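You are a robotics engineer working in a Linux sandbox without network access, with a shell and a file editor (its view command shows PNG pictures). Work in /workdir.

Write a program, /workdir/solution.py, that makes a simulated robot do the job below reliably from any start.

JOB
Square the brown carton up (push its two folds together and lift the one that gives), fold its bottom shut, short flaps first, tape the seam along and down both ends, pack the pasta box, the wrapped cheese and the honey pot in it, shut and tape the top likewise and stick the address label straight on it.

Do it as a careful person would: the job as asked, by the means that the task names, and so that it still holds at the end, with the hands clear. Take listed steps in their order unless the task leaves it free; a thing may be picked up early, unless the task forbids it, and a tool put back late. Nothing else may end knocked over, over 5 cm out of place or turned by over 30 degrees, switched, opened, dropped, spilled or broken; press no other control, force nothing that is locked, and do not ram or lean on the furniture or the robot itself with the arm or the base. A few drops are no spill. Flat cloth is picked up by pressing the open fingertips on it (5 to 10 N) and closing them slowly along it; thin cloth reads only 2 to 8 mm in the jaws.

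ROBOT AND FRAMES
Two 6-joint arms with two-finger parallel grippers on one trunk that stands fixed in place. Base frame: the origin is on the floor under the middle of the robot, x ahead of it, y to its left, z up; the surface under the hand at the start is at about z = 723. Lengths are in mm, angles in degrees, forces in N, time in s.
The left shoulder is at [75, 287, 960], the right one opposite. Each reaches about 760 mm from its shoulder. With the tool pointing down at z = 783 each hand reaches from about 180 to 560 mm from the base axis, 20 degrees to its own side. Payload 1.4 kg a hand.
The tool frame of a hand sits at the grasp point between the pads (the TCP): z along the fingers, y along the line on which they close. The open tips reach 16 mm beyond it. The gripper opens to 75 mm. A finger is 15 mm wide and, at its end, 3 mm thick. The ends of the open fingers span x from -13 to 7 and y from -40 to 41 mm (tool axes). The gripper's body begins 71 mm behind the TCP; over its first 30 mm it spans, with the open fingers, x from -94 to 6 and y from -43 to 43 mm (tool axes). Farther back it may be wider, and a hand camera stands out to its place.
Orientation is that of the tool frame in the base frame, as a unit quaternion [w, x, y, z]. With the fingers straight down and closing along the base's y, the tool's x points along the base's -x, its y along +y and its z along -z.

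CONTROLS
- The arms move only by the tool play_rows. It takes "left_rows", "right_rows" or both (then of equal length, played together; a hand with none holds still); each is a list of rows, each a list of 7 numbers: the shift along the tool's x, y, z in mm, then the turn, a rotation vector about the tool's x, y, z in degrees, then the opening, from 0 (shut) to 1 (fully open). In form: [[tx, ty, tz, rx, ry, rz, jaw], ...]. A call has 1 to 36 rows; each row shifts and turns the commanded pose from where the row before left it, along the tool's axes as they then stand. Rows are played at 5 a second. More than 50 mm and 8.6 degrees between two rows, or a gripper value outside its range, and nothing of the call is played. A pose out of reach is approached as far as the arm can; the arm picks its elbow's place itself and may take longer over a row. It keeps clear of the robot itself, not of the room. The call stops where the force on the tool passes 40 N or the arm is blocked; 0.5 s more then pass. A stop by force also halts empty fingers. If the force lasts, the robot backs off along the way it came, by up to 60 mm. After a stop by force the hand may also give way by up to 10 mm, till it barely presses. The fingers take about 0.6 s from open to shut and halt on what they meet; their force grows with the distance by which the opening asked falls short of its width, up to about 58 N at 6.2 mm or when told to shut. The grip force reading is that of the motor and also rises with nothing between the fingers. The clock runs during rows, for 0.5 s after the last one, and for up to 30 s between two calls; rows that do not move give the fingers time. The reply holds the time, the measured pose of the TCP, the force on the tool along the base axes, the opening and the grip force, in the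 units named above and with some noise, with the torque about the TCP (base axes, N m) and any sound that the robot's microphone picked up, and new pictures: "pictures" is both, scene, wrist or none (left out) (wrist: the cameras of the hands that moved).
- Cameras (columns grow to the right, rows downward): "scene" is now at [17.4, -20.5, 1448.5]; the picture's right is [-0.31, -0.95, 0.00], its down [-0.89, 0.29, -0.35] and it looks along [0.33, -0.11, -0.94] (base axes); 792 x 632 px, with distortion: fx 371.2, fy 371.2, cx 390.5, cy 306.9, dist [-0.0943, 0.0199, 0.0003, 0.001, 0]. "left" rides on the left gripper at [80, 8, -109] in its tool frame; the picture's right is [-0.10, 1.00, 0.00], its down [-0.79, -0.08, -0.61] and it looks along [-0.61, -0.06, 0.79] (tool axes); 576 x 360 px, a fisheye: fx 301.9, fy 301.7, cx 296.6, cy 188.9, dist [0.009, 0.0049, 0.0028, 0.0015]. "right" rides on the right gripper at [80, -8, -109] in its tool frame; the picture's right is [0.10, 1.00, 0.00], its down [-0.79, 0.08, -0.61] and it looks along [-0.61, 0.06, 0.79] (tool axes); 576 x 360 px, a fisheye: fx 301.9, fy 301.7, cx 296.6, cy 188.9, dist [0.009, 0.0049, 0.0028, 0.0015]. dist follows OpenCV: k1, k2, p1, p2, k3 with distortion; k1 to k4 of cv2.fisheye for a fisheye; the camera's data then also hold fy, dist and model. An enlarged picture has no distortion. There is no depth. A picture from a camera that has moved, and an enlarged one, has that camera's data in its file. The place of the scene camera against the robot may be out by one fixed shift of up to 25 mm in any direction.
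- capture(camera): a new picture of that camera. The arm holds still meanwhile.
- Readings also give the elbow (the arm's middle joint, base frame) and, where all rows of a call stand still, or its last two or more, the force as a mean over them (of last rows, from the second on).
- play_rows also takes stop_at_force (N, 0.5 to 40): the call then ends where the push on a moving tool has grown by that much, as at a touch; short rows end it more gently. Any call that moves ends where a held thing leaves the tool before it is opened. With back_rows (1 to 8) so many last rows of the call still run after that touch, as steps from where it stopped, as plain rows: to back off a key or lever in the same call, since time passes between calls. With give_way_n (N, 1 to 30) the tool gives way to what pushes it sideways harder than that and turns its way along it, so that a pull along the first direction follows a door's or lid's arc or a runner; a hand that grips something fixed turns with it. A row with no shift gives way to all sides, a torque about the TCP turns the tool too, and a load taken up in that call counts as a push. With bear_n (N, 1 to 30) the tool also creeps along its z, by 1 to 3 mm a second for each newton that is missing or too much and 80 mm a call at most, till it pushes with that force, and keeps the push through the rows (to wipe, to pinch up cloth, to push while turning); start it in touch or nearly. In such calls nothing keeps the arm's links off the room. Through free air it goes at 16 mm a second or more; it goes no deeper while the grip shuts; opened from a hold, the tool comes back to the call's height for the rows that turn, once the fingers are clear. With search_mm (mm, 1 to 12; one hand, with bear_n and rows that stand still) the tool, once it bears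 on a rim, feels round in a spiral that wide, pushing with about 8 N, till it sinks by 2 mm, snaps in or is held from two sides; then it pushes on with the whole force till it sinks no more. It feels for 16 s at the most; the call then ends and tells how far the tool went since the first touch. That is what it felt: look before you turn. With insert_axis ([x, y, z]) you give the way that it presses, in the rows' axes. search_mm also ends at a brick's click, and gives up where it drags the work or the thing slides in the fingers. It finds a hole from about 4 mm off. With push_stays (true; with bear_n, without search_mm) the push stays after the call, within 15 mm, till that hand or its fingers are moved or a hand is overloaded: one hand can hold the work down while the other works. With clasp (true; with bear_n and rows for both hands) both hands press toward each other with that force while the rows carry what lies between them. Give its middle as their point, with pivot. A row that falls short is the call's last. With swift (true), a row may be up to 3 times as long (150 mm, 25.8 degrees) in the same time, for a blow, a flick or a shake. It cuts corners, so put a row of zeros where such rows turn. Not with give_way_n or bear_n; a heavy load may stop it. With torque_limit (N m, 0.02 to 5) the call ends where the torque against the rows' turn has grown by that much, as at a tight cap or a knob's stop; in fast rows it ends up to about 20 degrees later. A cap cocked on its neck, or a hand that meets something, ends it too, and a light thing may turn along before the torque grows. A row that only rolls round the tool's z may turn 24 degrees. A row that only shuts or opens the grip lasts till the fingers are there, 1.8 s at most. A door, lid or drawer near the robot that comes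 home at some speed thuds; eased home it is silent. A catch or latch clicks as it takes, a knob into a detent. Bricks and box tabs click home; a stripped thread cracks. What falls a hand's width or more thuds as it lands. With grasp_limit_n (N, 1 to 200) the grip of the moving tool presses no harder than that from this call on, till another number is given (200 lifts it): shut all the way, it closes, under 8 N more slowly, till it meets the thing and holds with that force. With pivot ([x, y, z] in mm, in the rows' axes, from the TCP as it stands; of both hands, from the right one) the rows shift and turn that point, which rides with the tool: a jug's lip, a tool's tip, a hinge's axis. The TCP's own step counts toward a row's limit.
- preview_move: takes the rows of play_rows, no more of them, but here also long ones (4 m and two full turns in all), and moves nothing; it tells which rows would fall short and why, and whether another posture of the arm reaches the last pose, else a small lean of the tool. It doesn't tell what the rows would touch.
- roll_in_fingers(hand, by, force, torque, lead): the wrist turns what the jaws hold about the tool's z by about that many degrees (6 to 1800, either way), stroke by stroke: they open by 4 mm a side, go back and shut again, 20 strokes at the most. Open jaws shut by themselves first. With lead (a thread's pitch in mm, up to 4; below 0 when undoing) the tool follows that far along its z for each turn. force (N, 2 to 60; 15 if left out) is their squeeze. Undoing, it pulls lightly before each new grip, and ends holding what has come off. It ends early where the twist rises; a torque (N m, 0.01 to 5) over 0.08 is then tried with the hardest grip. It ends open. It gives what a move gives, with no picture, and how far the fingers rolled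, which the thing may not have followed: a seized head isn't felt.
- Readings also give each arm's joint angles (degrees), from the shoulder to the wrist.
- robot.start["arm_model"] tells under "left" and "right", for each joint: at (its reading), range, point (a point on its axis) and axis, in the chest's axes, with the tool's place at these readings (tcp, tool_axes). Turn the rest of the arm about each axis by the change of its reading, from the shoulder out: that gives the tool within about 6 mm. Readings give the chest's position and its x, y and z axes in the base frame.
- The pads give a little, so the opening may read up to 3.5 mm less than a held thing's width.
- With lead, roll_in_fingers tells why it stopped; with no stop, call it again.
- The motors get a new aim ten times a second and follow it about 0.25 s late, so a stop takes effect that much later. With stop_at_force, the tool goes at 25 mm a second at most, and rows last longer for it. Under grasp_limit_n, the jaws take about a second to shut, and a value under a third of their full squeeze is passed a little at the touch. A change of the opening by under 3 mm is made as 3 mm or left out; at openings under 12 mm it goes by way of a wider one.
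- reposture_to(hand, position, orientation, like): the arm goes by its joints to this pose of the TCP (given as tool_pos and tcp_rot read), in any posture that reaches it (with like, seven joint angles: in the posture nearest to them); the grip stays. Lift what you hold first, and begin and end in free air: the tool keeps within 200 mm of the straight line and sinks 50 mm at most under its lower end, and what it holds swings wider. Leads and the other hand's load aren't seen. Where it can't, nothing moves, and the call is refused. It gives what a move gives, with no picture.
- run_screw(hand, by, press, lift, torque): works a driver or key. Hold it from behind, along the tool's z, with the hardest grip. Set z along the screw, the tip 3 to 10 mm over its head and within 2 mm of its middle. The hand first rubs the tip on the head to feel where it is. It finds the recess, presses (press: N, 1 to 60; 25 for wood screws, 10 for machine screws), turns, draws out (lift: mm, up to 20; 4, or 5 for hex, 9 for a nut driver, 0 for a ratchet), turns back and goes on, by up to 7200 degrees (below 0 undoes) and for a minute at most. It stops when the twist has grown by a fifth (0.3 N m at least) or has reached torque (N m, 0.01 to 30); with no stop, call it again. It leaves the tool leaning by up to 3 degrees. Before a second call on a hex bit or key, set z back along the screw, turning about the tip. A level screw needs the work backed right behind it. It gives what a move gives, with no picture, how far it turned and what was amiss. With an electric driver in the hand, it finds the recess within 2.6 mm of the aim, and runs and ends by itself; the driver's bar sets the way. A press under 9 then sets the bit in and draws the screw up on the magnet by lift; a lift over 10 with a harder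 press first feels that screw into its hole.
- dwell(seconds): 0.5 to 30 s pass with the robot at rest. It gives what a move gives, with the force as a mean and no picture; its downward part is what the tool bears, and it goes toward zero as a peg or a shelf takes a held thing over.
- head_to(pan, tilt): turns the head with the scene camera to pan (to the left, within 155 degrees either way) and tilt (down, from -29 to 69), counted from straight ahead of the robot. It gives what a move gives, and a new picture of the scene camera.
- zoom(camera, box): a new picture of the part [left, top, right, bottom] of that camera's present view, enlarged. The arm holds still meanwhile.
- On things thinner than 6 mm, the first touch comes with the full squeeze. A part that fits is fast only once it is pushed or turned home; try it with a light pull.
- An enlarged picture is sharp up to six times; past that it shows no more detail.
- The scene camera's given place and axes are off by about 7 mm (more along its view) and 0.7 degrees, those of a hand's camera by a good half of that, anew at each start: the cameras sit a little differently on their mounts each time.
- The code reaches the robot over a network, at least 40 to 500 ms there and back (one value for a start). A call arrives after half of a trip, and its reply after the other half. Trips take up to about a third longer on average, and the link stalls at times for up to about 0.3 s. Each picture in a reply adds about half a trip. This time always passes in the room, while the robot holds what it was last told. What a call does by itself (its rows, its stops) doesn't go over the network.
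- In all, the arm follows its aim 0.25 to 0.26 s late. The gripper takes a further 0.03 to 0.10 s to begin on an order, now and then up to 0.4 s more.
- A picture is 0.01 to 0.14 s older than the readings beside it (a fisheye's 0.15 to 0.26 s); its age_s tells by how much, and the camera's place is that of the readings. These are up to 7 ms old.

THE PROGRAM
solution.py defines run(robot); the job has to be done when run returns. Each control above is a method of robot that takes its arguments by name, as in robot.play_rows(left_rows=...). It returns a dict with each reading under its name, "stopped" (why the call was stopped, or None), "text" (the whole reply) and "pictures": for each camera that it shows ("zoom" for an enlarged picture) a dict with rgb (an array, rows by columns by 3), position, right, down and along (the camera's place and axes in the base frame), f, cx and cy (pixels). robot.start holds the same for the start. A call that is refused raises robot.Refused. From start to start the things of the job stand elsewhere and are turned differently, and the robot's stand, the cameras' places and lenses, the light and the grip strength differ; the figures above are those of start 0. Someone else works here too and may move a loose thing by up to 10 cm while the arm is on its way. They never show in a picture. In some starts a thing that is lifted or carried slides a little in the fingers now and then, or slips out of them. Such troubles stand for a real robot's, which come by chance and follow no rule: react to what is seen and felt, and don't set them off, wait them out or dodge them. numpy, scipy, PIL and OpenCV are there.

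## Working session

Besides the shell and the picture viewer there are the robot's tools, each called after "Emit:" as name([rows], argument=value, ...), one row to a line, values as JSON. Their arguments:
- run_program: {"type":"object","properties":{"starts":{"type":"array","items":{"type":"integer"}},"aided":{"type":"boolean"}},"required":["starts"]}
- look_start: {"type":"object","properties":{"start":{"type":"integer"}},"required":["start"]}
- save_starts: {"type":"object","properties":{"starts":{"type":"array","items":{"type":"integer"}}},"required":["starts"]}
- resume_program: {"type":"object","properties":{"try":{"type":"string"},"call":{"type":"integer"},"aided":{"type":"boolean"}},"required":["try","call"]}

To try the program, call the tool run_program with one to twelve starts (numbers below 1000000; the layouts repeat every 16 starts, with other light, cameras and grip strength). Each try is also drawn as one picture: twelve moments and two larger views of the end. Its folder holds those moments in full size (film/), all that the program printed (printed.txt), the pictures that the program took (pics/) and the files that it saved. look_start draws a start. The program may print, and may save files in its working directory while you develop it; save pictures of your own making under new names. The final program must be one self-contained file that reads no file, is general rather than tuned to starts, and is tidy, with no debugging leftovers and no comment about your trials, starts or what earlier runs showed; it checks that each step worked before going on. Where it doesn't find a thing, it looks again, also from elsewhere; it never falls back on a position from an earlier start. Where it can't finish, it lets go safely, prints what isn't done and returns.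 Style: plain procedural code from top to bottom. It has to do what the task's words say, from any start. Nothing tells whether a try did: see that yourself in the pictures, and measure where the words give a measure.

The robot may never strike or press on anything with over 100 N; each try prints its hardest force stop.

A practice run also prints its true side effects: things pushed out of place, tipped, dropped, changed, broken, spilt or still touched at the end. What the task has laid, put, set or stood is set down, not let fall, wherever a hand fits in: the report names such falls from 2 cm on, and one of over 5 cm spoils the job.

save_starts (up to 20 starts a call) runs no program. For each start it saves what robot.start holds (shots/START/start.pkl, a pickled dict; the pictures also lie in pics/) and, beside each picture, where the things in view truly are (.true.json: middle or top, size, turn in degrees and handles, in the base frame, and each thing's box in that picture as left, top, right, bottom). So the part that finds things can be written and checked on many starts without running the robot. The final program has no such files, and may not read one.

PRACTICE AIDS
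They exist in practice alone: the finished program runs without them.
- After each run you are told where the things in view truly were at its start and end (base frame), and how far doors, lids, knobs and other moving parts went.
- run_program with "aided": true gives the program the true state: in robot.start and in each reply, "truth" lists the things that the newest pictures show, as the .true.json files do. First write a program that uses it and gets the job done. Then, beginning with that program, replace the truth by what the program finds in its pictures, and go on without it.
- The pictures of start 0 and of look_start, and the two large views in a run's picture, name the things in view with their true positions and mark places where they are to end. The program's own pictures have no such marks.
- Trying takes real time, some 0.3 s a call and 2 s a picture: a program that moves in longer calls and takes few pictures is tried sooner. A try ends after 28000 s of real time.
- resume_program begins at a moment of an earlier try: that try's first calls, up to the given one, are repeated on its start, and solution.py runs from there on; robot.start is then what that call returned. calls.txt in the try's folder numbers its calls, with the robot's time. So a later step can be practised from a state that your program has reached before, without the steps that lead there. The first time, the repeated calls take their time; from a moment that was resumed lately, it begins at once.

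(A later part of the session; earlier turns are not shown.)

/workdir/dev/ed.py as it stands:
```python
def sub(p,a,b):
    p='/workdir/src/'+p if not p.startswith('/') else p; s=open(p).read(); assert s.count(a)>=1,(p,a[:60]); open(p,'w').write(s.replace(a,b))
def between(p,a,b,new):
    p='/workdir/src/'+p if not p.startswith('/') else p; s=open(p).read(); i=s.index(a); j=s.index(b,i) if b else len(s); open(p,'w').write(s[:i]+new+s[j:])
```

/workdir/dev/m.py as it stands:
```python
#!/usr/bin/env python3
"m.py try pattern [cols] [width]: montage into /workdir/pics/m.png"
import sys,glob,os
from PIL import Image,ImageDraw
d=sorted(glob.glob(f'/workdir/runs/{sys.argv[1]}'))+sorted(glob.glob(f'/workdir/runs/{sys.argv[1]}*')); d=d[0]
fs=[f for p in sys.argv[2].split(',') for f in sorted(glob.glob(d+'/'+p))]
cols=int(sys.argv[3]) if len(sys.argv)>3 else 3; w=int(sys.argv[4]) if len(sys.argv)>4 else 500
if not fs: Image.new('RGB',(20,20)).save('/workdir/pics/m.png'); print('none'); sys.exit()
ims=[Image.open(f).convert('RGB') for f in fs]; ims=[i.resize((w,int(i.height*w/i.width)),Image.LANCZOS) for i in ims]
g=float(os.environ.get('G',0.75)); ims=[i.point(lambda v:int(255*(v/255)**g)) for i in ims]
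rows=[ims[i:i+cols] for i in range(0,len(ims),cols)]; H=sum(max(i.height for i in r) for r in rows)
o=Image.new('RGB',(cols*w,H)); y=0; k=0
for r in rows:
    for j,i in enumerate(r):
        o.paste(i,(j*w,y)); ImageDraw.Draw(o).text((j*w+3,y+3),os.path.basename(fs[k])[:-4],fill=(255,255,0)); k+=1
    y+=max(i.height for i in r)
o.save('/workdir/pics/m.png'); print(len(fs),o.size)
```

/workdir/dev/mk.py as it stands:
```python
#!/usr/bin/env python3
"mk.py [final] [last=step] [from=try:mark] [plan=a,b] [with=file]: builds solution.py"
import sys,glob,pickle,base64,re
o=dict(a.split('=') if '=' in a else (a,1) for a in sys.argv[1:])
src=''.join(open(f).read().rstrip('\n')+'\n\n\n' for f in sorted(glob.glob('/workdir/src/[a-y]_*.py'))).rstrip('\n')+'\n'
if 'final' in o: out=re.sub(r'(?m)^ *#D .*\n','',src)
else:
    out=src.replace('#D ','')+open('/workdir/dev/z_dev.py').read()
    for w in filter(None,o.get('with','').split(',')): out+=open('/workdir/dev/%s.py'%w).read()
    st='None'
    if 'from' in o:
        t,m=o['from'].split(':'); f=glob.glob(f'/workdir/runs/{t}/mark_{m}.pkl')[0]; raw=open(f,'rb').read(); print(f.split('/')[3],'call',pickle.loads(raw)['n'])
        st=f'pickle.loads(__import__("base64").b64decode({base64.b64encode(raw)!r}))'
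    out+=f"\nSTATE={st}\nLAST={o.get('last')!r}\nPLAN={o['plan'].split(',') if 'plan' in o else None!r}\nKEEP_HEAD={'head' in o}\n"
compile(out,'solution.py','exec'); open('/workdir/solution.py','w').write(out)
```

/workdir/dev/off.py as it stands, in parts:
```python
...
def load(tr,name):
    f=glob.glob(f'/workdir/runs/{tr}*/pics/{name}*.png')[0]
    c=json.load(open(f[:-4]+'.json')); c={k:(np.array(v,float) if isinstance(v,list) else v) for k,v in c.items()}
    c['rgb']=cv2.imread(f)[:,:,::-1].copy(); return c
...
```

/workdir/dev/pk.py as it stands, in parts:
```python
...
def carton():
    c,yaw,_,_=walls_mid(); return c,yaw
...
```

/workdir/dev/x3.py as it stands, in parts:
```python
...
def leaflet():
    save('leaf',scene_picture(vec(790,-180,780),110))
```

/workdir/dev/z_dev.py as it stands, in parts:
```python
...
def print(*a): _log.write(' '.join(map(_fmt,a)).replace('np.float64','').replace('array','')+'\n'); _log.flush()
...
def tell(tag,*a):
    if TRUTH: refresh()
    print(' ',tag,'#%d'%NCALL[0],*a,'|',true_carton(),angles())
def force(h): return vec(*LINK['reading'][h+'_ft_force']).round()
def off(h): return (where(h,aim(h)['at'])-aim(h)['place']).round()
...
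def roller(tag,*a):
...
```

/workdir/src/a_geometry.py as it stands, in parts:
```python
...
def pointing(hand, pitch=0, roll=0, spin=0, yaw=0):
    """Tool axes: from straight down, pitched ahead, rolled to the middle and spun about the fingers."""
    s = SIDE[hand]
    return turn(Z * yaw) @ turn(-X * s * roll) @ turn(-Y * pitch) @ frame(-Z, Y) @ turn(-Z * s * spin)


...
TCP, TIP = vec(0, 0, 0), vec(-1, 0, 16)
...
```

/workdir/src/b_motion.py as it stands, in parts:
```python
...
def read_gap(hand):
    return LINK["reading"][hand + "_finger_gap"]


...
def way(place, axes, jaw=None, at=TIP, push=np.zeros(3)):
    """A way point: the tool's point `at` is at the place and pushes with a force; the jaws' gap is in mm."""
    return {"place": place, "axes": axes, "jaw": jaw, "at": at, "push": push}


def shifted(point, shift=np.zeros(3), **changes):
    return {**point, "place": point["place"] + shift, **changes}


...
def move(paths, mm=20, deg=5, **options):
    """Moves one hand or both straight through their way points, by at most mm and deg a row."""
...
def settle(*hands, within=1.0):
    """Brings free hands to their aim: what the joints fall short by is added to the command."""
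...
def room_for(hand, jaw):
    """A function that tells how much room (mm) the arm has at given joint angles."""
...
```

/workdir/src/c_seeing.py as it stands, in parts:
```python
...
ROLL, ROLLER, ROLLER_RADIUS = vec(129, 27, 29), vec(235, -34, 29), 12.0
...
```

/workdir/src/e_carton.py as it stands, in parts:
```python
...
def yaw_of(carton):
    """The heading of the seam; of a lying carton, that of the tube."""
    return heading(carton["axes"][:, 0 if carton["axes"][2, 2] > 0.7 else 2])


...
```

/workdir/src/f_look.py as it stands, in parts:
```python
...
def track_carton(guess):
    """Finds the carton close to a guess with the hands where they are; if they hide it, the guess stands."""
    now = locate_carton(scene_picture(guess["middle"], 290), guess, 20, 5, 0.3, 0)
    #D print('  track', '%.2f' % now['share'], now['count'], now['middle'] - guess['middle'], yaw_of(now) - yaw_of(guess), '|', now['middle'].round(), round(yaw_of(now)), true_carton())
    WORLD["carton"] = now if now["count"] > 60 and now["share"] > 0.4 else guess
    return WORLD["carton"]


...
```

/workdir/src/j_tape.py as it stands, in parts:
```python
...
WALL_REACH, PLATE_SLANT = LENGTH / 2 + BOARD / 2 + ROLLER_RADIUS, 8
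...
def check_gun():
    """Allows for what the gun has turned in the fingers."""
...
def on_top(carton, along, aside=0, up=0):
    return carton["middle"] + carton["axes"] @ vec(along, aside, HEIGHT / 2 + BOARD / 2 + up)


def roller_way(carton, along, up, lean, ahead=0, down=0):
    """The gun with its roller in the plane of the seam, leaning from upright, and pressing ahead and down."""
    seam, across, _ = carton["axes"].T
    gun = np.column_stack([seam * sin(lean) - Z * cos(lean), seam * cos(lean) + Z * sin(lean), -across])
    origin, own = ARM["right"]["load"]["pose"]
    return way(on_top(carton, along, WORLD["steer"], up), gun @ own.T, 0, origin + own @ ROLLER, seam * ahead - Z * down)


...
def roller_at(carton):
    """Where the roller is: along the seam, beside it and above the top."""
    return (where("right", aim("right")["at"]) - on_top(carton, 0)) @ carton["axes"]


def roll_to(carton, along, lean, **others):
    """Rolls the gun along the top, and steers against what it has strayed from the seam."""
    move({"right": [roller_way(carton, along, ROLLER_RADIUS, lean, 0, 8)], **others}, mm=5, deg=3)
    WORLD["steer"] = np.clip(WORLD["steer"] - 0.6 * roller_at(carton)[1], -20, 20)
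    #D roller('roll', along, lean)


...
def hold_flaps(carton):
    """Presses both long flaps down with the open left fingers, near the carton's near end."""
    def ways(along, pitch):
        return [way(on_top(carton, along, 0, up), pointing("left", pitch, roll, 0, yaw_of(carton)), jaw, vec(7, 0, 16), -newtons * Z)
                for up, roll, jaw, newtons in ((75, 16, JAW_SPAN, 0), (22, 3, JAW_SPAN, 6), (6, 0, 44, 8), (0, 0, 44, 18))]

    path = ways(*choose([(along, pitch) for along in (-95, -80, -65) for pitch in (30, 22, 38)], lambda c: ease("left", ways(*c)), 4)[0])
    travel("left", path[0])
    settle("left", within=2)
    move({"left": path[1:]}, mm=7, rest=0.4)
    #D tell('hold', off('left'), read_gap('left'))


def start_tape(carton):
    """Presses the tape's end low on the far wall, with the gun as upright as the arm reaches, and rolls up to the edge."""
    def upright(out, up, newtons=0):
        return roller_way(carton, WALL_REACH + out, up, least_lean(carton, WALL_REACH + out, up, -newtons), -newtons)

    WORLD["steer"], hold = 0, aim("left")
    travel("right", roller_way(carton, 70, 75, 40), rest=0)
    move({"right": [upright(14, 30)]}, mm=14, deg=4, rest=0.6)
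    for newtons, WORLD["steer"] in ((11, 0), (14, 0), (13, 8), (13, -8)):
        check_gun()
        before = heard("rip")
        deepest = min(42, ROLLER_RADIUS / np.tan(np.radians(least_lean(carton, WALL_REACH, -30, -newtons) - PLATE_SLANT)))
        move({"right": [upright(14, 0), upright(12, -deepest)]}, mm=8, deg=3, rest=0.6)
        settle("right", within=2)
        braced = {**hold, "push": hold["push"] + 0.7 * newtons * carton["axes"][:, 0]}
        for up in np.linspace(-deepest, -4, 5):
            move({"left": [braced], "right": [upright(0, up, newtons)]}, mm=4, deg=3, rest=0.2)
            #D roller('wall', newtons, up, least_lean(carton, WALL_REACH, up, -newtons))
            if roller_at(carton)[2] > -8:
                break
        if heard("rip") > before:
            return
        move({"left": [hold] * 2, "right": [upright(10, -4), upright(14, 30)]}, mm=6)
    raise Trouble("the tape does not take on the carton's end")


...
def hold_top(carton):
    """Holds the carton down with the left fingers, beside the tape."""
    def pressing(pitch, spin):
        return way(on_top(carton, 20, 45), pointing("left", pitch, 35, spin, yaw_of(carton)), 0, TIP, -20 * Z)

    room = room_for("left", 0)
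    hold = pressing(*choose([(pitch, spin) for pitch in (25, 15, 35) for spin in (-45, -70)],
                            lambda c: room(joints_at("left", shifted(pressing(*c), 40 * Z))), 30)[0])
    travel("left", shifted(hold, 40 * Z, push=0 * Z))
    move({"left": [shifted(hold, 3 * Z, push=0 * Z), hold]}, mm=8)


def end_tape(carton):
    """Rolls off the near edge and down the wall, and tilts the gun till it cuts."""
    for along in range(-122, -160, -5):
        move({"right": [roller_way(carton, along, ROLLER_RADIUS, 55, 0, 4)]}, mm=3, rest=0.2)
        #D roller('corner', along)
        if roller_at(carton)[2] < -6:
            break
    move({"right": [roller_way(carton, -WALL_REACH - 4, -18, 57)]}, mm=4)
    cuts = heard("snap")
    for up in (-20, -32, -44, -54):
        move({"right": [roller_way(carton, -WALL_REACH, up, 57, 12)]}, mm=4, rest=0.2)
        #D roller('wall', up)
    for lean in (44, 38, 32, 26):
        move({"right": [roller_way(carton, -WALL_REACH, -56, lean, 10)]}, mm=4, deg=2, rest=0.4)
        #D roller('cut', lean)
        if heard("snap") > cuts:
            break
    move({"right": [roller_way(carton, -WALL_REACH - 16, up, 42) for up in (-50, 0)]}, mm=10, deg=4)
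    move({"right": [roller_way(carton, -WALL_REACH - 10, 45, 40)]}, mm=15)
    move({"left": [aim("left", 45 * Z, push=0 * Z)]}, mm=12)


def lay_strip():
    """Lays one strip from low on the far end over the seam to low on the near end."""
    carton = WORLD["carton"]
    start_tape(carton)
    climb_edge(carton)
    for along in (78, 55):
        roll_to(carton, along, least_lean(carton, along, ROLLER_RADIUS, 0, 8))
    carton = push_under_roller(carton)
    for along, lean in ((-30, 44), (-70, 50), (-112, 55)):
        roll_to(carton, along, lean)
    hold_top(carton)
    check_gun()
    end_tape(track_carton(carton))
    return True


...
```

```bash
cd /workdir && cut -c1-170 runs/087_start12/log.txt | sed -n '/saw honey/,$p'
```

```text
  saw honey p 1 [ 480. -479.] 0 err [-0. -3.] 0 0.63 0.68 52
  grasp honey pot 0 46 0 35.1
  saw honey p 0 [ 487. -477.] 0 err [ 7. -1.] 0 0.55 -0.08 50
     shift [7.7 2.4 0. ]
  grip #405 51.7 [ 0. -3.  0.] 15.4 | [426.  22. 776.] yaw 18 wall 89 B 90 90 90 90 T 0 -1 -28 -28
  track 0.89 118 [-0.1  0.1  0. ] 0.1 | [426.  21. 776.] 17 [426.  22. 776.] yaw 18
  low #418 [ 1. -1. -2.] [-5. -5.  0.] 51.7 ('true', ([ 85.,  21., -14.]), -88, 0) | [426.  22. 776.] yaw 18 wall 89 B 90 90 90 90 T 0 -1 -28 -28
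  carton #422 [426.  21. 776.] yaw 17 sh -1 [ -2.  -1. -27. -30.] 0.88 0.88 | [426.  22. 776.] yaw 18 wall 89 B 90 90 90 90 T 0 -1 -28 -28
  inside honey pot [ 83.9  21.6 -43. ] -17.0 0.50 0.77 52 ('true', ([ 85.,  22., -14.]), -88, 0)
MARK pack 425 t 940
  still 0.87 94 [ 0.1 -0.1  0. ]
    fold 6.0 [ 1.  1. -0.]
    fold 38.0 [-1. -2. -2.]
    fold 70.0 [-4. -3. -3.]
    fold 102.0 [-13.  -6.  -3.]
    fold 134.0 [-5. -3. -3.]
    fold 158.0 [-3. -6. -3.]
  fold #435 {'right': 1} 158 | [426.  22. 776.] yaw 18 wall 89 B 90 90 90 90 T 159 -1 -28 -28
  carton #439 [426.  21. 776.] yaw 17 sh -1 [ -2.  95. -27. -30.] 0.89 0.89 | [426.  22. 776.] yaw 18 wall 89 B 90 90 90 90 T 98 -1 -28 -28
  still 0.86 155 [-0. -0.  0.]
    fold 8.0 [6. 0. 2.]
    fold 40.0 [ 1. -2.  0.]
    fold 72.0 [3. 0. 2.]
    fold 96.0 [ 3. -0.  2.]
  fold #452 {'right': 0} 96 | [426.  22. 776.] yaw 18 wall 89 B 90 90 90 90 T 98 94 -28 -28
    fold -22.0 [-0.  1. -0.]
    fold 10.0 [-4.  4. -1.]
    fold 42.0 [-6. 10. -6.]
    fold 66.0 [-8. 10. -9.]
    fold 90.0 [-7.  7. -5.]
  fold #459 {'left': 2} 90 | [426.  22. 776.] yaw 18 wall 89 B 90 90 90 90 T 98 96 91 -28
  still 0.74 157 [ 0.4 -0.5  0. ]
    fold -22.0 [ 1. -2. -2.]
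    fold 10.0 [ -0. -10.  -3.]
    fold 42.0 [  2. -12.  -5.]
    fold 66.0 [  2. -11.  -7.]
    fold 90.0 [ 1. -4. -3.]
  fold #471 {'right': 3} 90 | [426.  22. 776.] yaw 18 wall 89 B 90 90 90 90 T 98 90 90 90
  carton #477 [426.  22. 776.] yaw 17 sh -0 [87. 95. 54. 51.] 0.74 0.74 | [426.  22. 776.] yaw 18 wall 89 B 90 90 90 90 T 98 88 53 52
MARK fold_top 478 t 1084
  saw tape gu 1 [ 409. -342.] -1 err [ 1. -2.] 0 0.87 0.96 118
  saw tape gu 0 [ 410. -340.] -2 err [ 2. -0.] -1 0.69 0.70 77
     shift [1.3 1.4 0. ]
  inhand 1.3 0.20 21.8 ('true', ([ 34.1,   2.5, -23.7]), ([-81.4,  17.6,  46.5]))
  inhand 1.5 0.18 21.8 ('true', ([ 35.4,   1.6, -23.2]), ([-80.9,  17.4,  47.4]))
  carton #493 [426.  22. 776.] yaw 17 sh -0 [88. 95. 54. 51.] 0.77 0.77 | [426.  22. 776.] yaw 18 wall 89 B 90 90 90 90 T 98 88 53 52
  hold #498 [-1.  1. -7.] 53.6 | [426.  22. 776.] yaw 18 wall 89 B 90 90 90 90 T 98 90 90 90
  track 0.75 56 [-0.3  0.6  0. ] 0.6 | [425.  23. 776.] 18 [426.  22. 776.] yaw 18
  inhand 1.0 0.55 21.8 ('true', ([ 32.8,  -0.2, -19.5]), ([-82.3,  15.6,  46.1]))
  wall #508 11 -42.0 18 read [122.   4. -43.] true [135.   2. -45.] rip 12 1 | [426.  22. 776.] yaw 18 89 B 90 90 90 90 T 98 90 90 90
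  wall #510 11 -32.5 18 read [121.   6. -31.] true [135.   4. -32.] rip 13 1 | [426.  22. 776.] yaw 18 89 B 90 90 90 90 T 98 90 90 90
  wall #512 11 -23.0 18 read [121.   6. -21.] true [133.   3. -22.] rip 13 1 | [426.  22. 776.] yaw 18 89 B 90 90 90 90 T 98 90 90 90
  wall #514 11 -13.5 20 read [115.   6. -20.] true [136.   2. -21.] rip 13 1 | [426.  22. 776.] yaw 18 89 B 90 90 90 90 T 98 90 90 90
  wall #516 11 -4.0 20 read [104.  21.   8.] true [124.  21.   8.] rip 14 1 | [426.  22. 776.] yaw 18 89 B 90 90 90 90 T 98 90 90 90
  edge #518 14 read [100.   8.  16.] true [94.  8. 11.] rip 14 1 | [426.  22. 776.] yaw 18 89 B 90 90 90 90 T 98 90 90 90
  roll #521 78 18 read [91.  4. 11.] true [87.  7. 11.] rip 15 1 | [426.  22. 776.] yaw 18 89 B 90 90 90 90 T 98 90 90 90
  roll #523 55 18 read [59.  2. 11.] true [57.  3. 11.] rip 16 1 | [426.  22. 776.] yaw 18 89 B 90 90 90 90 T 98 90 90 90
  roll #527 30 18 read [36. -1. 10.] true [35.  1. 11.] rip 17 1 | [426.  22. 776.] yaw 18 89 B 90 90 90 90 T 98 90 90 90
  roll #533 0 18 read [99. -2. 11.] true [30.  2. 10.] rip 18 1 | [489.  40. 776.] yaw 18 89 B 90 90 90 90 T 98 90 90 90
  pushed [-1. -0.  2.] [-15.   5.   2.]
  track 0.44 166 [-2.1 -4.1  0. ] 0.6 | [512.  46. 776.] 18 [510.  46. 776.] yaw 18
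  roll #538 -30 44 read [-44.   2.   9.] true [-42.   3.  11.] rip 20 1 | [510.  46. 776.] yaw 18 89 B 90 90 90 90 T 98 90 90 90
  roll #540 -70 50 read [-83.  -0.   8.] true [-81.  -3.  10.] rip 21 1 | [510.  46. 776.] yaw 18 89 B 90 90 90 90 T 98 90 90 90
  roll #542 -112 55 read [-164.  -11.  -39.] true [-167.  -16.  -43.] rip 22 1 | [510.  46. 776.] yaw 18 89 B 90 90 90 90 T 98 90 90 90
  TEXT 544 stopped in row 11 (left hand): the force on the tool passed its limit at 46 N (the readings are from after the stop); the commanded pose is now the measured on
FAILED tape_top 544 stopped in row 11 (left hand): the force on the tool passed its limit at 46 N (the readings are from after the stop); the commanded pose is now the me
  fail #545 | [510.  46. 776.] yaw 18 wall 89 B 90 90 90 90 T 98 90 90 90
```

```bash
cd /workdir && tail -8 runs/087_start12/calls.txt | cut -c1-300; ls runs/087_start12 | tr '\n' ' '; grep -A1 'TEXT 544' runs/087_start12/log.txt | cut -c1-400
```

```text
540 1188.9 s capture
541 1191.4 s play_rows
542 1191.4 s capture
543 1196.5 s play_rows
544 1199.6 s play_rows
545 1199.7 s capture
546 1199.8 s zoom
547 1202.8 s head_to
calls.txt d331_carton.pkl d358_carton.pkl d391_carton.pkl d422_carton.pkl d439_carton.pkl d477_carton.pkl d493_carton.pkl film film.png log.txt mark_fold_top.pkl mark_pack.pkl pics printed.txt s331_carton.jpg s335_pastabox.jpg s358_carton.jpg s360_in.jpg s370_wrappedcheese.jpg s391_carton.jpg s393_in.jpg s397_honeypot.jpg s422_carton.jpg s424_in.jpg s439_carton.jpg s477_carton.jpg s482_tapegun.jpg s487_inhand.jpg s490_inhand.jpg s493_carton.jpg s502_inhand.jpg s546_fail.jpg solution.py   TEXT 544 stopped in row 11 (left hand): the force on the tool passed its limit at 46 N (the readings are from after the stop); the commanded pose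 is now the measured one
FAILED tape_top 544 stopped in row 11 (left hand): the force on the tool passed its limit at 46 N (the readings are from after the stop); the commanded pose is now the measured one
```

View /workdir/runs/087_start12/s546_fail.jpg

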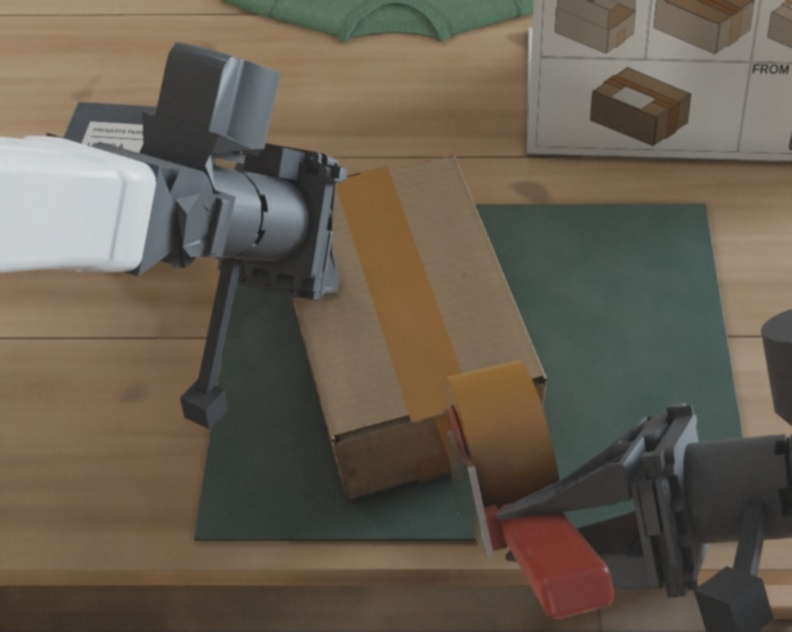

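```bash
cd /workdir && python - <<'E'
exec(open('dev/ed.py').read())
sub('j_tape.py','''        for up in np.linspace(-deepest, -4, 5):
            move({"left": [braced], "right": [upright(0, up, newtons)]}, mm=4, deg=3, rest=0.2)''','''        for up, part in zip(np.linspace(-deepest, -4, 5), (1, 1, 1, 0.85, 0.7)):
            move({"left": [braced], "right": [upright(0, up, part * newtons)]}, mm=4, deg=3, rest=0.2)''')
sub('j_tape.py','''        return way(on_top(carton, 20, 45), pointing("left", pitch, 35, spin, yaw_of(carton)), 0, TIP, -20 * Z)

    room = room_for("left", 0)
''','''        return way(on_top(carton, 20, 45), pointing("left", pitch, 35, spin, yaw_of(carton)), 0, TIP, -newtons * Z)

    room, newtons = room_for("left", 0), 12 if carton["lower"][0] else 19
''')
sub('j_tape.py','''    move({"left": [shifted(hold, 3 * Z, push=0 * Z), hold]}, mm=8)
''','''    settle("left", within=2)
    move({"left": [shifted(hold, 3 * Z, push=0 * Z), hold]}, mm=6)
    #D print('  hold top', off('left'), force('left'))
''')
sub('j_tape.py',"#D tell('hold', off('left'), read_gap('left'))","#D tell('hold', off('left'), force('left'), read_gap('left'))")
between('j_tape.py','def end_tape','    move({"right": [roller_way(carton, -WALL_REACH - 4','''def roll_on(carton, along, goal, step):
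    """Rolls on, step by step, till the roller has truly come to the goal; gives where it was sent for that."""
    while roller_at(carton)[0] > goal and along > goal - 30:
        along -= step
        roll_to(carton, along, 55)
    return along


def end_tape(carton, along):
    """Rolls off the near edge and down the wall, and tilts the gun till it cuts."""
    for along in np.arange(roll_on(carton, along, -105, 6) - 7, -165, -5):
        move({"right": [roller_way(carton, along, ROLLER_RADIUS, 55, 0, 4)]}, mm=3, rest=0.2)
        #D roller('corner', along)
        if roller_at(carton)[2] < -6:
            break
''')
sub('j_tape.py','''    for along, lean in ((-30, 44), (-70, 50), (-112, 55)):
        roll_to(carton, along, lean)
    hold_top(carton)
    check_gun()
    end_tape(track_carton(carton))''','''    for along, lean in ((-25, 44), (-60, 52)):
        roll_to(carton, along, lean)
    along = roll_on(carton, -60, -85, 14)
    hold_top(carton)
    check_gun()
    end_tape(track_carton(carton), along)''')
E
python dev/mk.py from=087_start12:fold_top
```

```text
087_start12 call 478
```

Emit:
resume_program(try="087_start12", call=478, aided=true)

```text
start 12: the program ran to its end; ended at 1271 s after 122 calls; force stops 0; side effects: none; picture: runs/088_start12/film.png
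truly, at the start (base frame, mm): brown carton middle [450.0, 67.0, 725.0], turned -87.0 degrees; pasta box middle [507.0, 426.0, 750.0], turned 89.0 degrees; brown carton inside top [406.0, 65.0, 806.0], turned -87.0 degrees; wrapped cheese middle [390.0, 324.0, 740.0], turned -136.0 degrees; honey pot middle [480.0, -476.0, 751.0], turned -87.0 degrees; address label middle [664.0, 313.0, 795.0], turned -95.0 degrees; brown carton left bottom flap middle [361.0, 102.0, 731.0], turned to 0.0 degrees (shut 90.0, open 0.0); brown carton left wall middle [448.0, 107.0, 731.0], turned to 2.0 degrees (shut 90.0, open 0.0); brown carton front bottom flap middle [359.0, 62.0, 725.0], turned to 0.0 degrees (shut 90.0, open 0.0); brown carton back bottom flap middle [368.0, -97.0, 734.0], turned to 0.0 degrees (shut 90.0, open 0.0); brown carton left top flap middle [535.0, 112.0, 731.0], turned to 0.0 degrees (shut 90.0, open 0.0); brown carton back wall middle [459.0, -92.0, 734.0], turned to 178.0 degrees (shut 90.0, open 0.0); brown carton front top flap middle [541.0, 72.0, 725.0], turned to 0.0 degrees (shut 90.0, open 0.0); brown carton back top flap middle [550.0, -88.0, 734.0], turned to 0.0 degrees (shut 90.0, open 0.0); label feeder middle [689.0, 310.0, 757.0], turned -95.0 degrees; red tape gun middle [489.0, -322.0, 749.0], turned 0.0 degrees
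truly, at the end (base frame, mm): brown carton middle [487.0, 126.0, 775.0], turned 18.0 degrees; pasta box middle [549.0, 3.0, 759.0], turned 18.0 degrees; brown carton inside top [512.0, 48.0, 731.0], turned 18.0 degrees; wrapped cheese middle [507.0, 69.0, 750.0], turned -162.0 degrees; address label middle [664.0, 313.0, 795.0], turned -95.0 degrees; red tape gun middle [504.0, -322.0, 749.0], turned -1.0 degrees
truly, parts that move: brown carton left bottom flap turns from 90 (shut) to 0 (open) degrees: 0 at the start, 0 to 0 on the way, 0 at the end; brown carton left wall turns from 90 (shut) to 0 (open) degrees: 2 at the start, 2 to 89 on the way, 89 at the end; brown carton front bottom flap turns from 90 (shut) to 0 (open) degrees: 0 at the start, 0 to 90.6 on the way, 90 at the end; brown carton back bottom flap turns from 90 (shut) to 0 (open) degrees: 0 at the start, 0 to 90.7 on the way, 90 at the end; brown carton left top flap turns from 90 (shut) to 0 (open) degrees: 0 at the start, 0 to 161 on the way, 98.2 at the end; brown carton back wall turns from 90 (shut) to 0 (open) degrees: 178 at the start, 91 to 178 on the way, 91 at the end; brown carton front top flap turns from 90 (shut) to 0 (open) degrees: 0 at the start, -51.1 to 90.7 on the way, 90.3 at the end; brown carton back top flap turns from 90 (shut) to 0 (open) degrees: 0 at the start, -50.2 to 90.3 on the way, 90.2 at the end
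```

```bash
cd /workdir && cut -c1-125 runs/088_start12/log.txt; cat dev/x1.py
```

```text
  saw tape gu 1 [ 408. -342.] -1 err [ 0. -2.] 0 0.86 0.93 118
  saw tape gu 0 [ 410. -340.] -2 err [ 2. -0.] -1 0.69 0.70 77
     shift [1.5 1.7 0. ]
  inhand 0.3 0.22 21.8 ('true', ([ 33.1,   3. , -23.3]), ([-81.2,  16.1,  47. ]))
  inhand 0.8 0.20 21.8 ('true', ([ 33.4,   1.5, -23. ]), ([-80.8,  15.8,  47.8]))
  carton #496 [426.  22. 776.] yaw 17 sh -0 [88. 96. 57. 51.] 0.78 0.78 | [426.  22. 776.] yaw 18 wall 89 B 90 90 90 90 T 98 
  hold #501 [-3.  0. -7.] [-0. -3. 18.] 52.0 | [426.  22. 776.] yaw 18 wall 89 B 90 90 90 90 T 98 90 90 90
  track 0.76 55 [-0.9  0.7  0. ] 0.6 | [425.  23. 776.] 18 [426.  22. 776.] yaw 18
  inhand 0.3 0.55 21.8 ('true', ([ 29.3,   0.1, -18.2]), ([-81.7,  15.2,  45.2]))
  wall #513 11 -42.0 18 read [122.   4. -44.] true [134.  -1. -46.] rip 11 1 | [426.  22. 776.] yaw 18 89 B 90 90 90 90 T 98 
  wall #515 11 -32.5 18 read [121.   4. -32.] true [135.  -1. -34.] rip 12 1 | [426.  22. 776.] yaw 18 89 B 90 90 90 90 T 98 
  wall #517 11 -23.0 18 read [122.   4. -21.] true [135.  -1. -23.] rip 12 1 | [426.  22. 776.] yaw 18 89 B 90 90 90 90 T 98 
  wall #519 11 -13.5 20 read [117.   5. -19.] true [135.  -0. -21.] rip 13 1 | [426.  22. 776.] yaw 18 89 B 90 90 90 90 T 98 
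  wall #521 11 -4.0 20 read [118.   5.  -6.] true [133.   2.  -8.] rip 13 1 | [426.  22. 776.] yaw 18 89 B 90 90 90 90 T 98 9
  edge #523 14 read [103.   5.  17.] true [103.   3.  13.] rip 14 1 | [426.  22. 776.] yaw 18 89 B 90 90 90 90 T 98 90 90 90
  roll #526 78 18 read [90. -0. 11.] true [93. -2. 10.] rip 16 1 | [426.  22. 776.] yaw 18 89 B 90 90 90 90 T 98 90 90 90
  roll #528 55 18 read [64.  0. 10.] true [67. -2. 10.] rip 17 1 | [426.  22. 776.] yaw 18 89 B 90 90 90 90 T 98 90 90 90
  roll #532 30 18 read [38. -1. 10.] true [41. -3. 11.] rip 18 1 | [426.  22. 776.] yaw 18 89 B 90 90 90 90 T 98 90 90 90
  roll #538 0 18 read [98. -1. 11.] true [30. -0. 10.] rip 20 1 | [491.  42. 776.] yaw 18 89 B 90 90 90 90 T 98 90 90 90
  pushed [3. 0. 2.] [-11.   4.  -1.]
  track 0.42 166 [-2.7 -2.6  0. ] 1.8 | [515.  48. 776.] 19 [514.  48. 776.] yaw 18
  roll #543 -25 44 read [-34.   2.   7.] true [-29.   0.  11.] rip 22 1 | [513.  48. 776.] yaw 18 89 B 90 90 90 90 T 98 90 90
  roll #545 -60 52 read [-71.   1.   7.] true [-67.  -3.   9.] rip 23 1 | [513.  48. 776.] yaw 18 89 B 90 90 90 90 T 98 90 90
  roll #547 -74 55 read [-87.   0.   6.] true [-82.  -3.  10.] rip 24 1 | [513.  48. 776.] yaw 18 89 B 90 90 90 90 T 98 90 90
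  hold top [-5.  1. -6.] [-5.  4. 25.]
  inhand 0.5 0.53 21.8 ('true', ([ 33. ,   3.1, -23.3]), ([-81.2,  18.3,  45.9]))
  track 0.40 124 [ 6.9 -1.7  0. ] -1.2 | [522.  47. 776.] 18 [514.  48. 776.] yaw 18
  roll #555 -80 55 read [-95.   1.   6.] true [-86.  -5.   9.] rip 24 1 | [514.  48. 776.] yaw 18 89 B 90 90 90 90 T 98 90 90
  roll #557 -86 55 read [-98.  -1.   6.] true [-90.  -6.  10.] rip 24 1 | [514.  48. 776.] yaw 18 89 B 90 90 90 90 T 98 90 90
  roll #559 -92 55 read [-103.   -1.    6.] true [-93.  -7.  10.] rip 24 1 | [514.  48. 776.] yaw 18 89 B 90 90 90 90 T 98 90
  roll #561 -98 55 read [-108.   -2.    6.] true [-97.  -7.  10.] rip 24 1 | [514.  48. 776.] yaw 18 89 B 90 90 90 90 T 98 90
  corner #563 -105 read [-115.    1.    7.] true [-107.   -6.   10.] rip 25 1 | [514.  48. 776.] yaw 18 89 B 90 90 90 90 T 98
  corner #565 -110 read [-119.    0.    8.] true [-111.   -7.   10.] rip 25 1 | [514.  48. 776.] yaw 18 89 B 90 90 90 90 T 98
  corner #567 -115 read [-124.    0.    8.] true [-115.   -6.   10.] rip 25 1 | [514.  48. 776.] yaw 18 89 B 90 90 90 90 T 98
  corner #569 -120 read [-130.   -0.    7.] true [-121.   -8.   10.] rip 25 1 | [514.  48. 776.] yaw 18 89 B 90 90 90 90 T 98
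  corner #571 -125 read [-150.   -2.  -14.] true [-143.  -10.  -14.] rip 25 1 | [514.  48. 776.] yaw 18 89 B 90 90 90 90 T 98
  wall #574 -20 read [-133.   -1.   -7.] true [-137.   -1.  -15.] rip 26 1 | [514.  48. 776.] yaw 18 89 B 90 90 90 90 T 98 90
  wall #576 -32 read [-133.    1.  -16.] true [-137.    0.  -26.] rip 27 1 | [514.  48. 776.] yaw 18 89 B 90 90 90 90 T 98 90
  wall #578 -44 read [-133.    1.  -25.] true [-136.    0.  -34.] rip 27 1 | [514.  48. 776.] yaw 18 89 B 90 90 90 90 T 98 90
  wall #580 -54 read [-132.    1.  -34.] true [-136.    0.  -43.] rip 28 1 | [514.  48. 776.] yaw 18 89 B 90 90 90 90 T 98 90
  cut #582 44 read [-124.    4.  -36.] true [-136.    2.  -48.] rip 28 1 | [514.  48. 776.] yaw 18 89 B 90 90 90 90 T 98 90 9
  TEXT 583 heard: snap
  cut #584 38 read [-125.    5.  -38.] true [-139.    3.  -49.] rip 28 2 | [514.  48. 776.] yaw 18 89 B 90 90 90 90 T 98 90 9
  gun down [ 1. -0. -1.] [ 0. -0.  6.]
  carton #598 [517.  45. 776.] yaw 18 sh -2 [92. 92. 90. 90.] 0.39 0.39 | [514.  48. 776.] yaw 18 wall 89 B 90 90 90 90 T 98 
MARK tape_top 599 t 1268
END
def probe():
    h='left'; rng=np.random.default_rng(1); D=[]
    travel(h,way(vec(380,170,880),pointing(h,12,15,-20),0)); p0,R0=ARM[h]['sent']
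    while len(D)<500:
        w=way(vec(rng.uniform(150,340),rng.uniform(-120,380),rng.uniform(725,1000)),pointing(h,rng.uniform(-10,45),rng.uniform(-15,55),rng.uniform(-110,60)))
        q=joints_at(h,w)
        if min((q-LOWEST).min(),(HIGHEST-q).min())<2: continue
        p,R=chain(h,q)[:2]
        r=LINK['robot'].preview_move(left_rows=[[*map(float,R0.T@(p-p0)),*map(float,turn_of(R0.T@R)),0]])
        D.append((q,r['text']))
    pickle.dump(D,open('D.pkl','wb')); park()
def label_look():
    h='left'; L=WORLD['things']['label']; A=L['axes']; P=L['place']+A@vec(-57,0,75)
    for k,(pit,d) in enumerate(((60,70),(75,45))):
        R=turn(Z*L['yaw'])@pointing(h,pit); w=way(P-R[:,2]*d+Z*15,R,40); print(ease(h,[w]))
        travel(h,w,rest=1.2); pic=hand_picture(h); e=placed('label',L['place'],A); save('label',pic,e[0],e[2])
    park(); shot('label',L['place']+Z*60,110)
```

View /workdir/runs/088_start12/s598_carton.jpg

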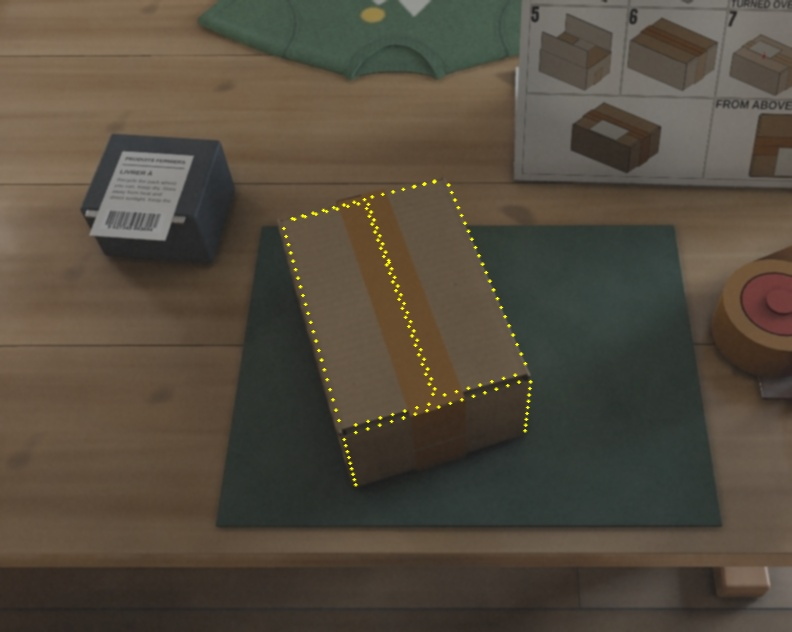

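```bash
cd /workdir && python dev/mk.py from=088_start12:tape_top plan=leaflet,label_look with=x1,x3 head && sed -i 's/vec(790,-180,780),110/vec(800,-230,800),150/' solution.py
```

```text
088_start12 call 599
```

Emit:
resume_program(try="088_start12", call=599, aided=true)

```text
start 12: the program ran to its end; ended at 1282 s after 9 calls; force stops 0; side effects: none; picture: runs/089_start12/film.png
truly, at the start (base frame, mm): brown carton middle [450.0, 67.0, 725.0], turned -87.0 degrees; pasta box middle [507.0, 426.0, 750.0], turned 89.0 degrees; brown carton inside top [406.0, 65.0, 806.0], turned -87.0 degrees; wrapped cheese middle [390.0, 324.0, 740.0], turned -136.0 degrees; honey pot middle [480.0, -476.0, 751.0], turned -87.0 degrees; address label middle [664.0, 313.0, 795.0], turned -95.0 degrees; brown carton left bottom flap middle [361.0, 102.0, 731.0], turned to 0.0 degrees (shut 90.0, open 0.0); brown carton left wall middle [448.0, 107.0, 731.0], turned to 2.0 degrees (shut 90.0, open 0.0); brown carton front bottom flap middle [359.0, 62.0, 725.0], turned to 0.0 degrees (shut 90.0, open 0.0); brown carton back bottom flap middle [368.0, -97.0, 734.0], turned to 0.0 degrees (shut 90.0, open 0.0); brown carton left top flap middle [535.0, 112.0, 731.0], turned to 0.0 degrees (shut 90.0, open 0.0); brown carton back wall middle [459.0, -92.0, 734.0], turned to 178.0 degrees (shut 90.0, open 0.0); brown carton front top flap middle [541.0, 72.0, 725.0], turned to 0.0 degrees (shut 90.0, open 0.0); brown carton back top flap middle [550.0, -88.0, 734.0], turned to 0.0 degrees (shut 90.0, open 0.0); label feeder middle [689.0, 310.0, 757.0], turned -95.0 degrees; red tape gun middle [489.0, -322.0, 749.0], turned 0.0 degrees
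truly, at the end (base frame, mm): brown carton middle [486.0, 123.0, 775.0], turned 17.0 degrees; address label middle [664.0, 313.0, 795.0], turned -95.0 degrees; red tape gun middle [515.0, -324.0, 749.0], turned 1.0 degrees
truly, parts that move: brown carton left bottom flap turns from 90 (shut) to 0 (open) degrees: 0 at the start, 0 to 0 on the way, 0 at the end; brown carton left wall turns from 90 (shut) to 0 (open) degrees: 2 at the start, 2 to 89 on the way, 89 at the end; brown carton front bottom flap turns from 90 (shut) to 0 (open) degrees: 0 at the start, 0 to 90 on the way, 90 at the end; brown carton back bottom flap turns from 90 (shut) to 0 (open) degrees: 0 at the start, 0 to 90 on the way, 90 at the end; brown carton left top flap turns from 90 (shut) to 0 (open) degrees: 0 at the start, 0 to 98.3 on the way, 98.2 at the end; brown carton back wall turns from 90 (shut) to 0 (open) degrees: 178 at the start, 91 to 178 on the way, 91 at the end; brown carton front top flap turns from 90 (shut) to 0 (open) degrees: 0 at the start, 0 to 90.3 on the way, 90.3 at the end; brown carton back top flap turns from 90 (shut) to 0 (open) degrees: 0 at the start, 0 to 90.3 on the way, 90.3 at the end
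```

```bash
cd /workdir && cut -c1-125 runs/089_start12/log.txt; python dev/m.py 089_start12 "s*.jpg" 2 750; python - <<'E'
import pickle
T=pickle.load(open('/workdir/runs/089_start12/mark_label_look.pkl','rb'))['T']
for k in T:
    if 'label' in k or 'leaflet' in k: print(T[k])
print(list(T))
E
```

```text
MARK leaflet 601 t 1269
46.8
21.7
MARK label_look 608 t 1282
END
4 (1500, 1196)
{'name': 'address label', 'centre': [664.0, 313.0, 795.0], 'size': [76.0, 114.0, 0.0], 'yaw': -95.0, 'tilt': 0, 'foot_top_z': [794.0, 796.0]}
{'name': 'label feeder', 'centre': [689.0, 310.0, 757.0], 'size': [120.0, 118.0, 75.0], 'yaw': -95.0, 'tilt': 0, 'foot_top_z': [720.0, 795.0]}
{'name': 'carton leaflet', 'centre': [837.0, -281.0, 853.0], 'size': [420.0, 193.0, 265.0], 'yaw': -92.0, 'tilt': 0, 'foot_top_z': [720.0, 985.0]}
['brown carton', 'pasta box', 'inside', 'wrapped cheese', 'honey pot', 'address label', 'back bottom flap', 'front bottom flap', 'back wall', 'left bottom flap', 'left wall', 'back top flap', 'front top flap', 'left top flap', 'red tape gun', 'right bottom flap', 'label feeder', 'right wall', 'carton leaflet', 'right top flap']
```

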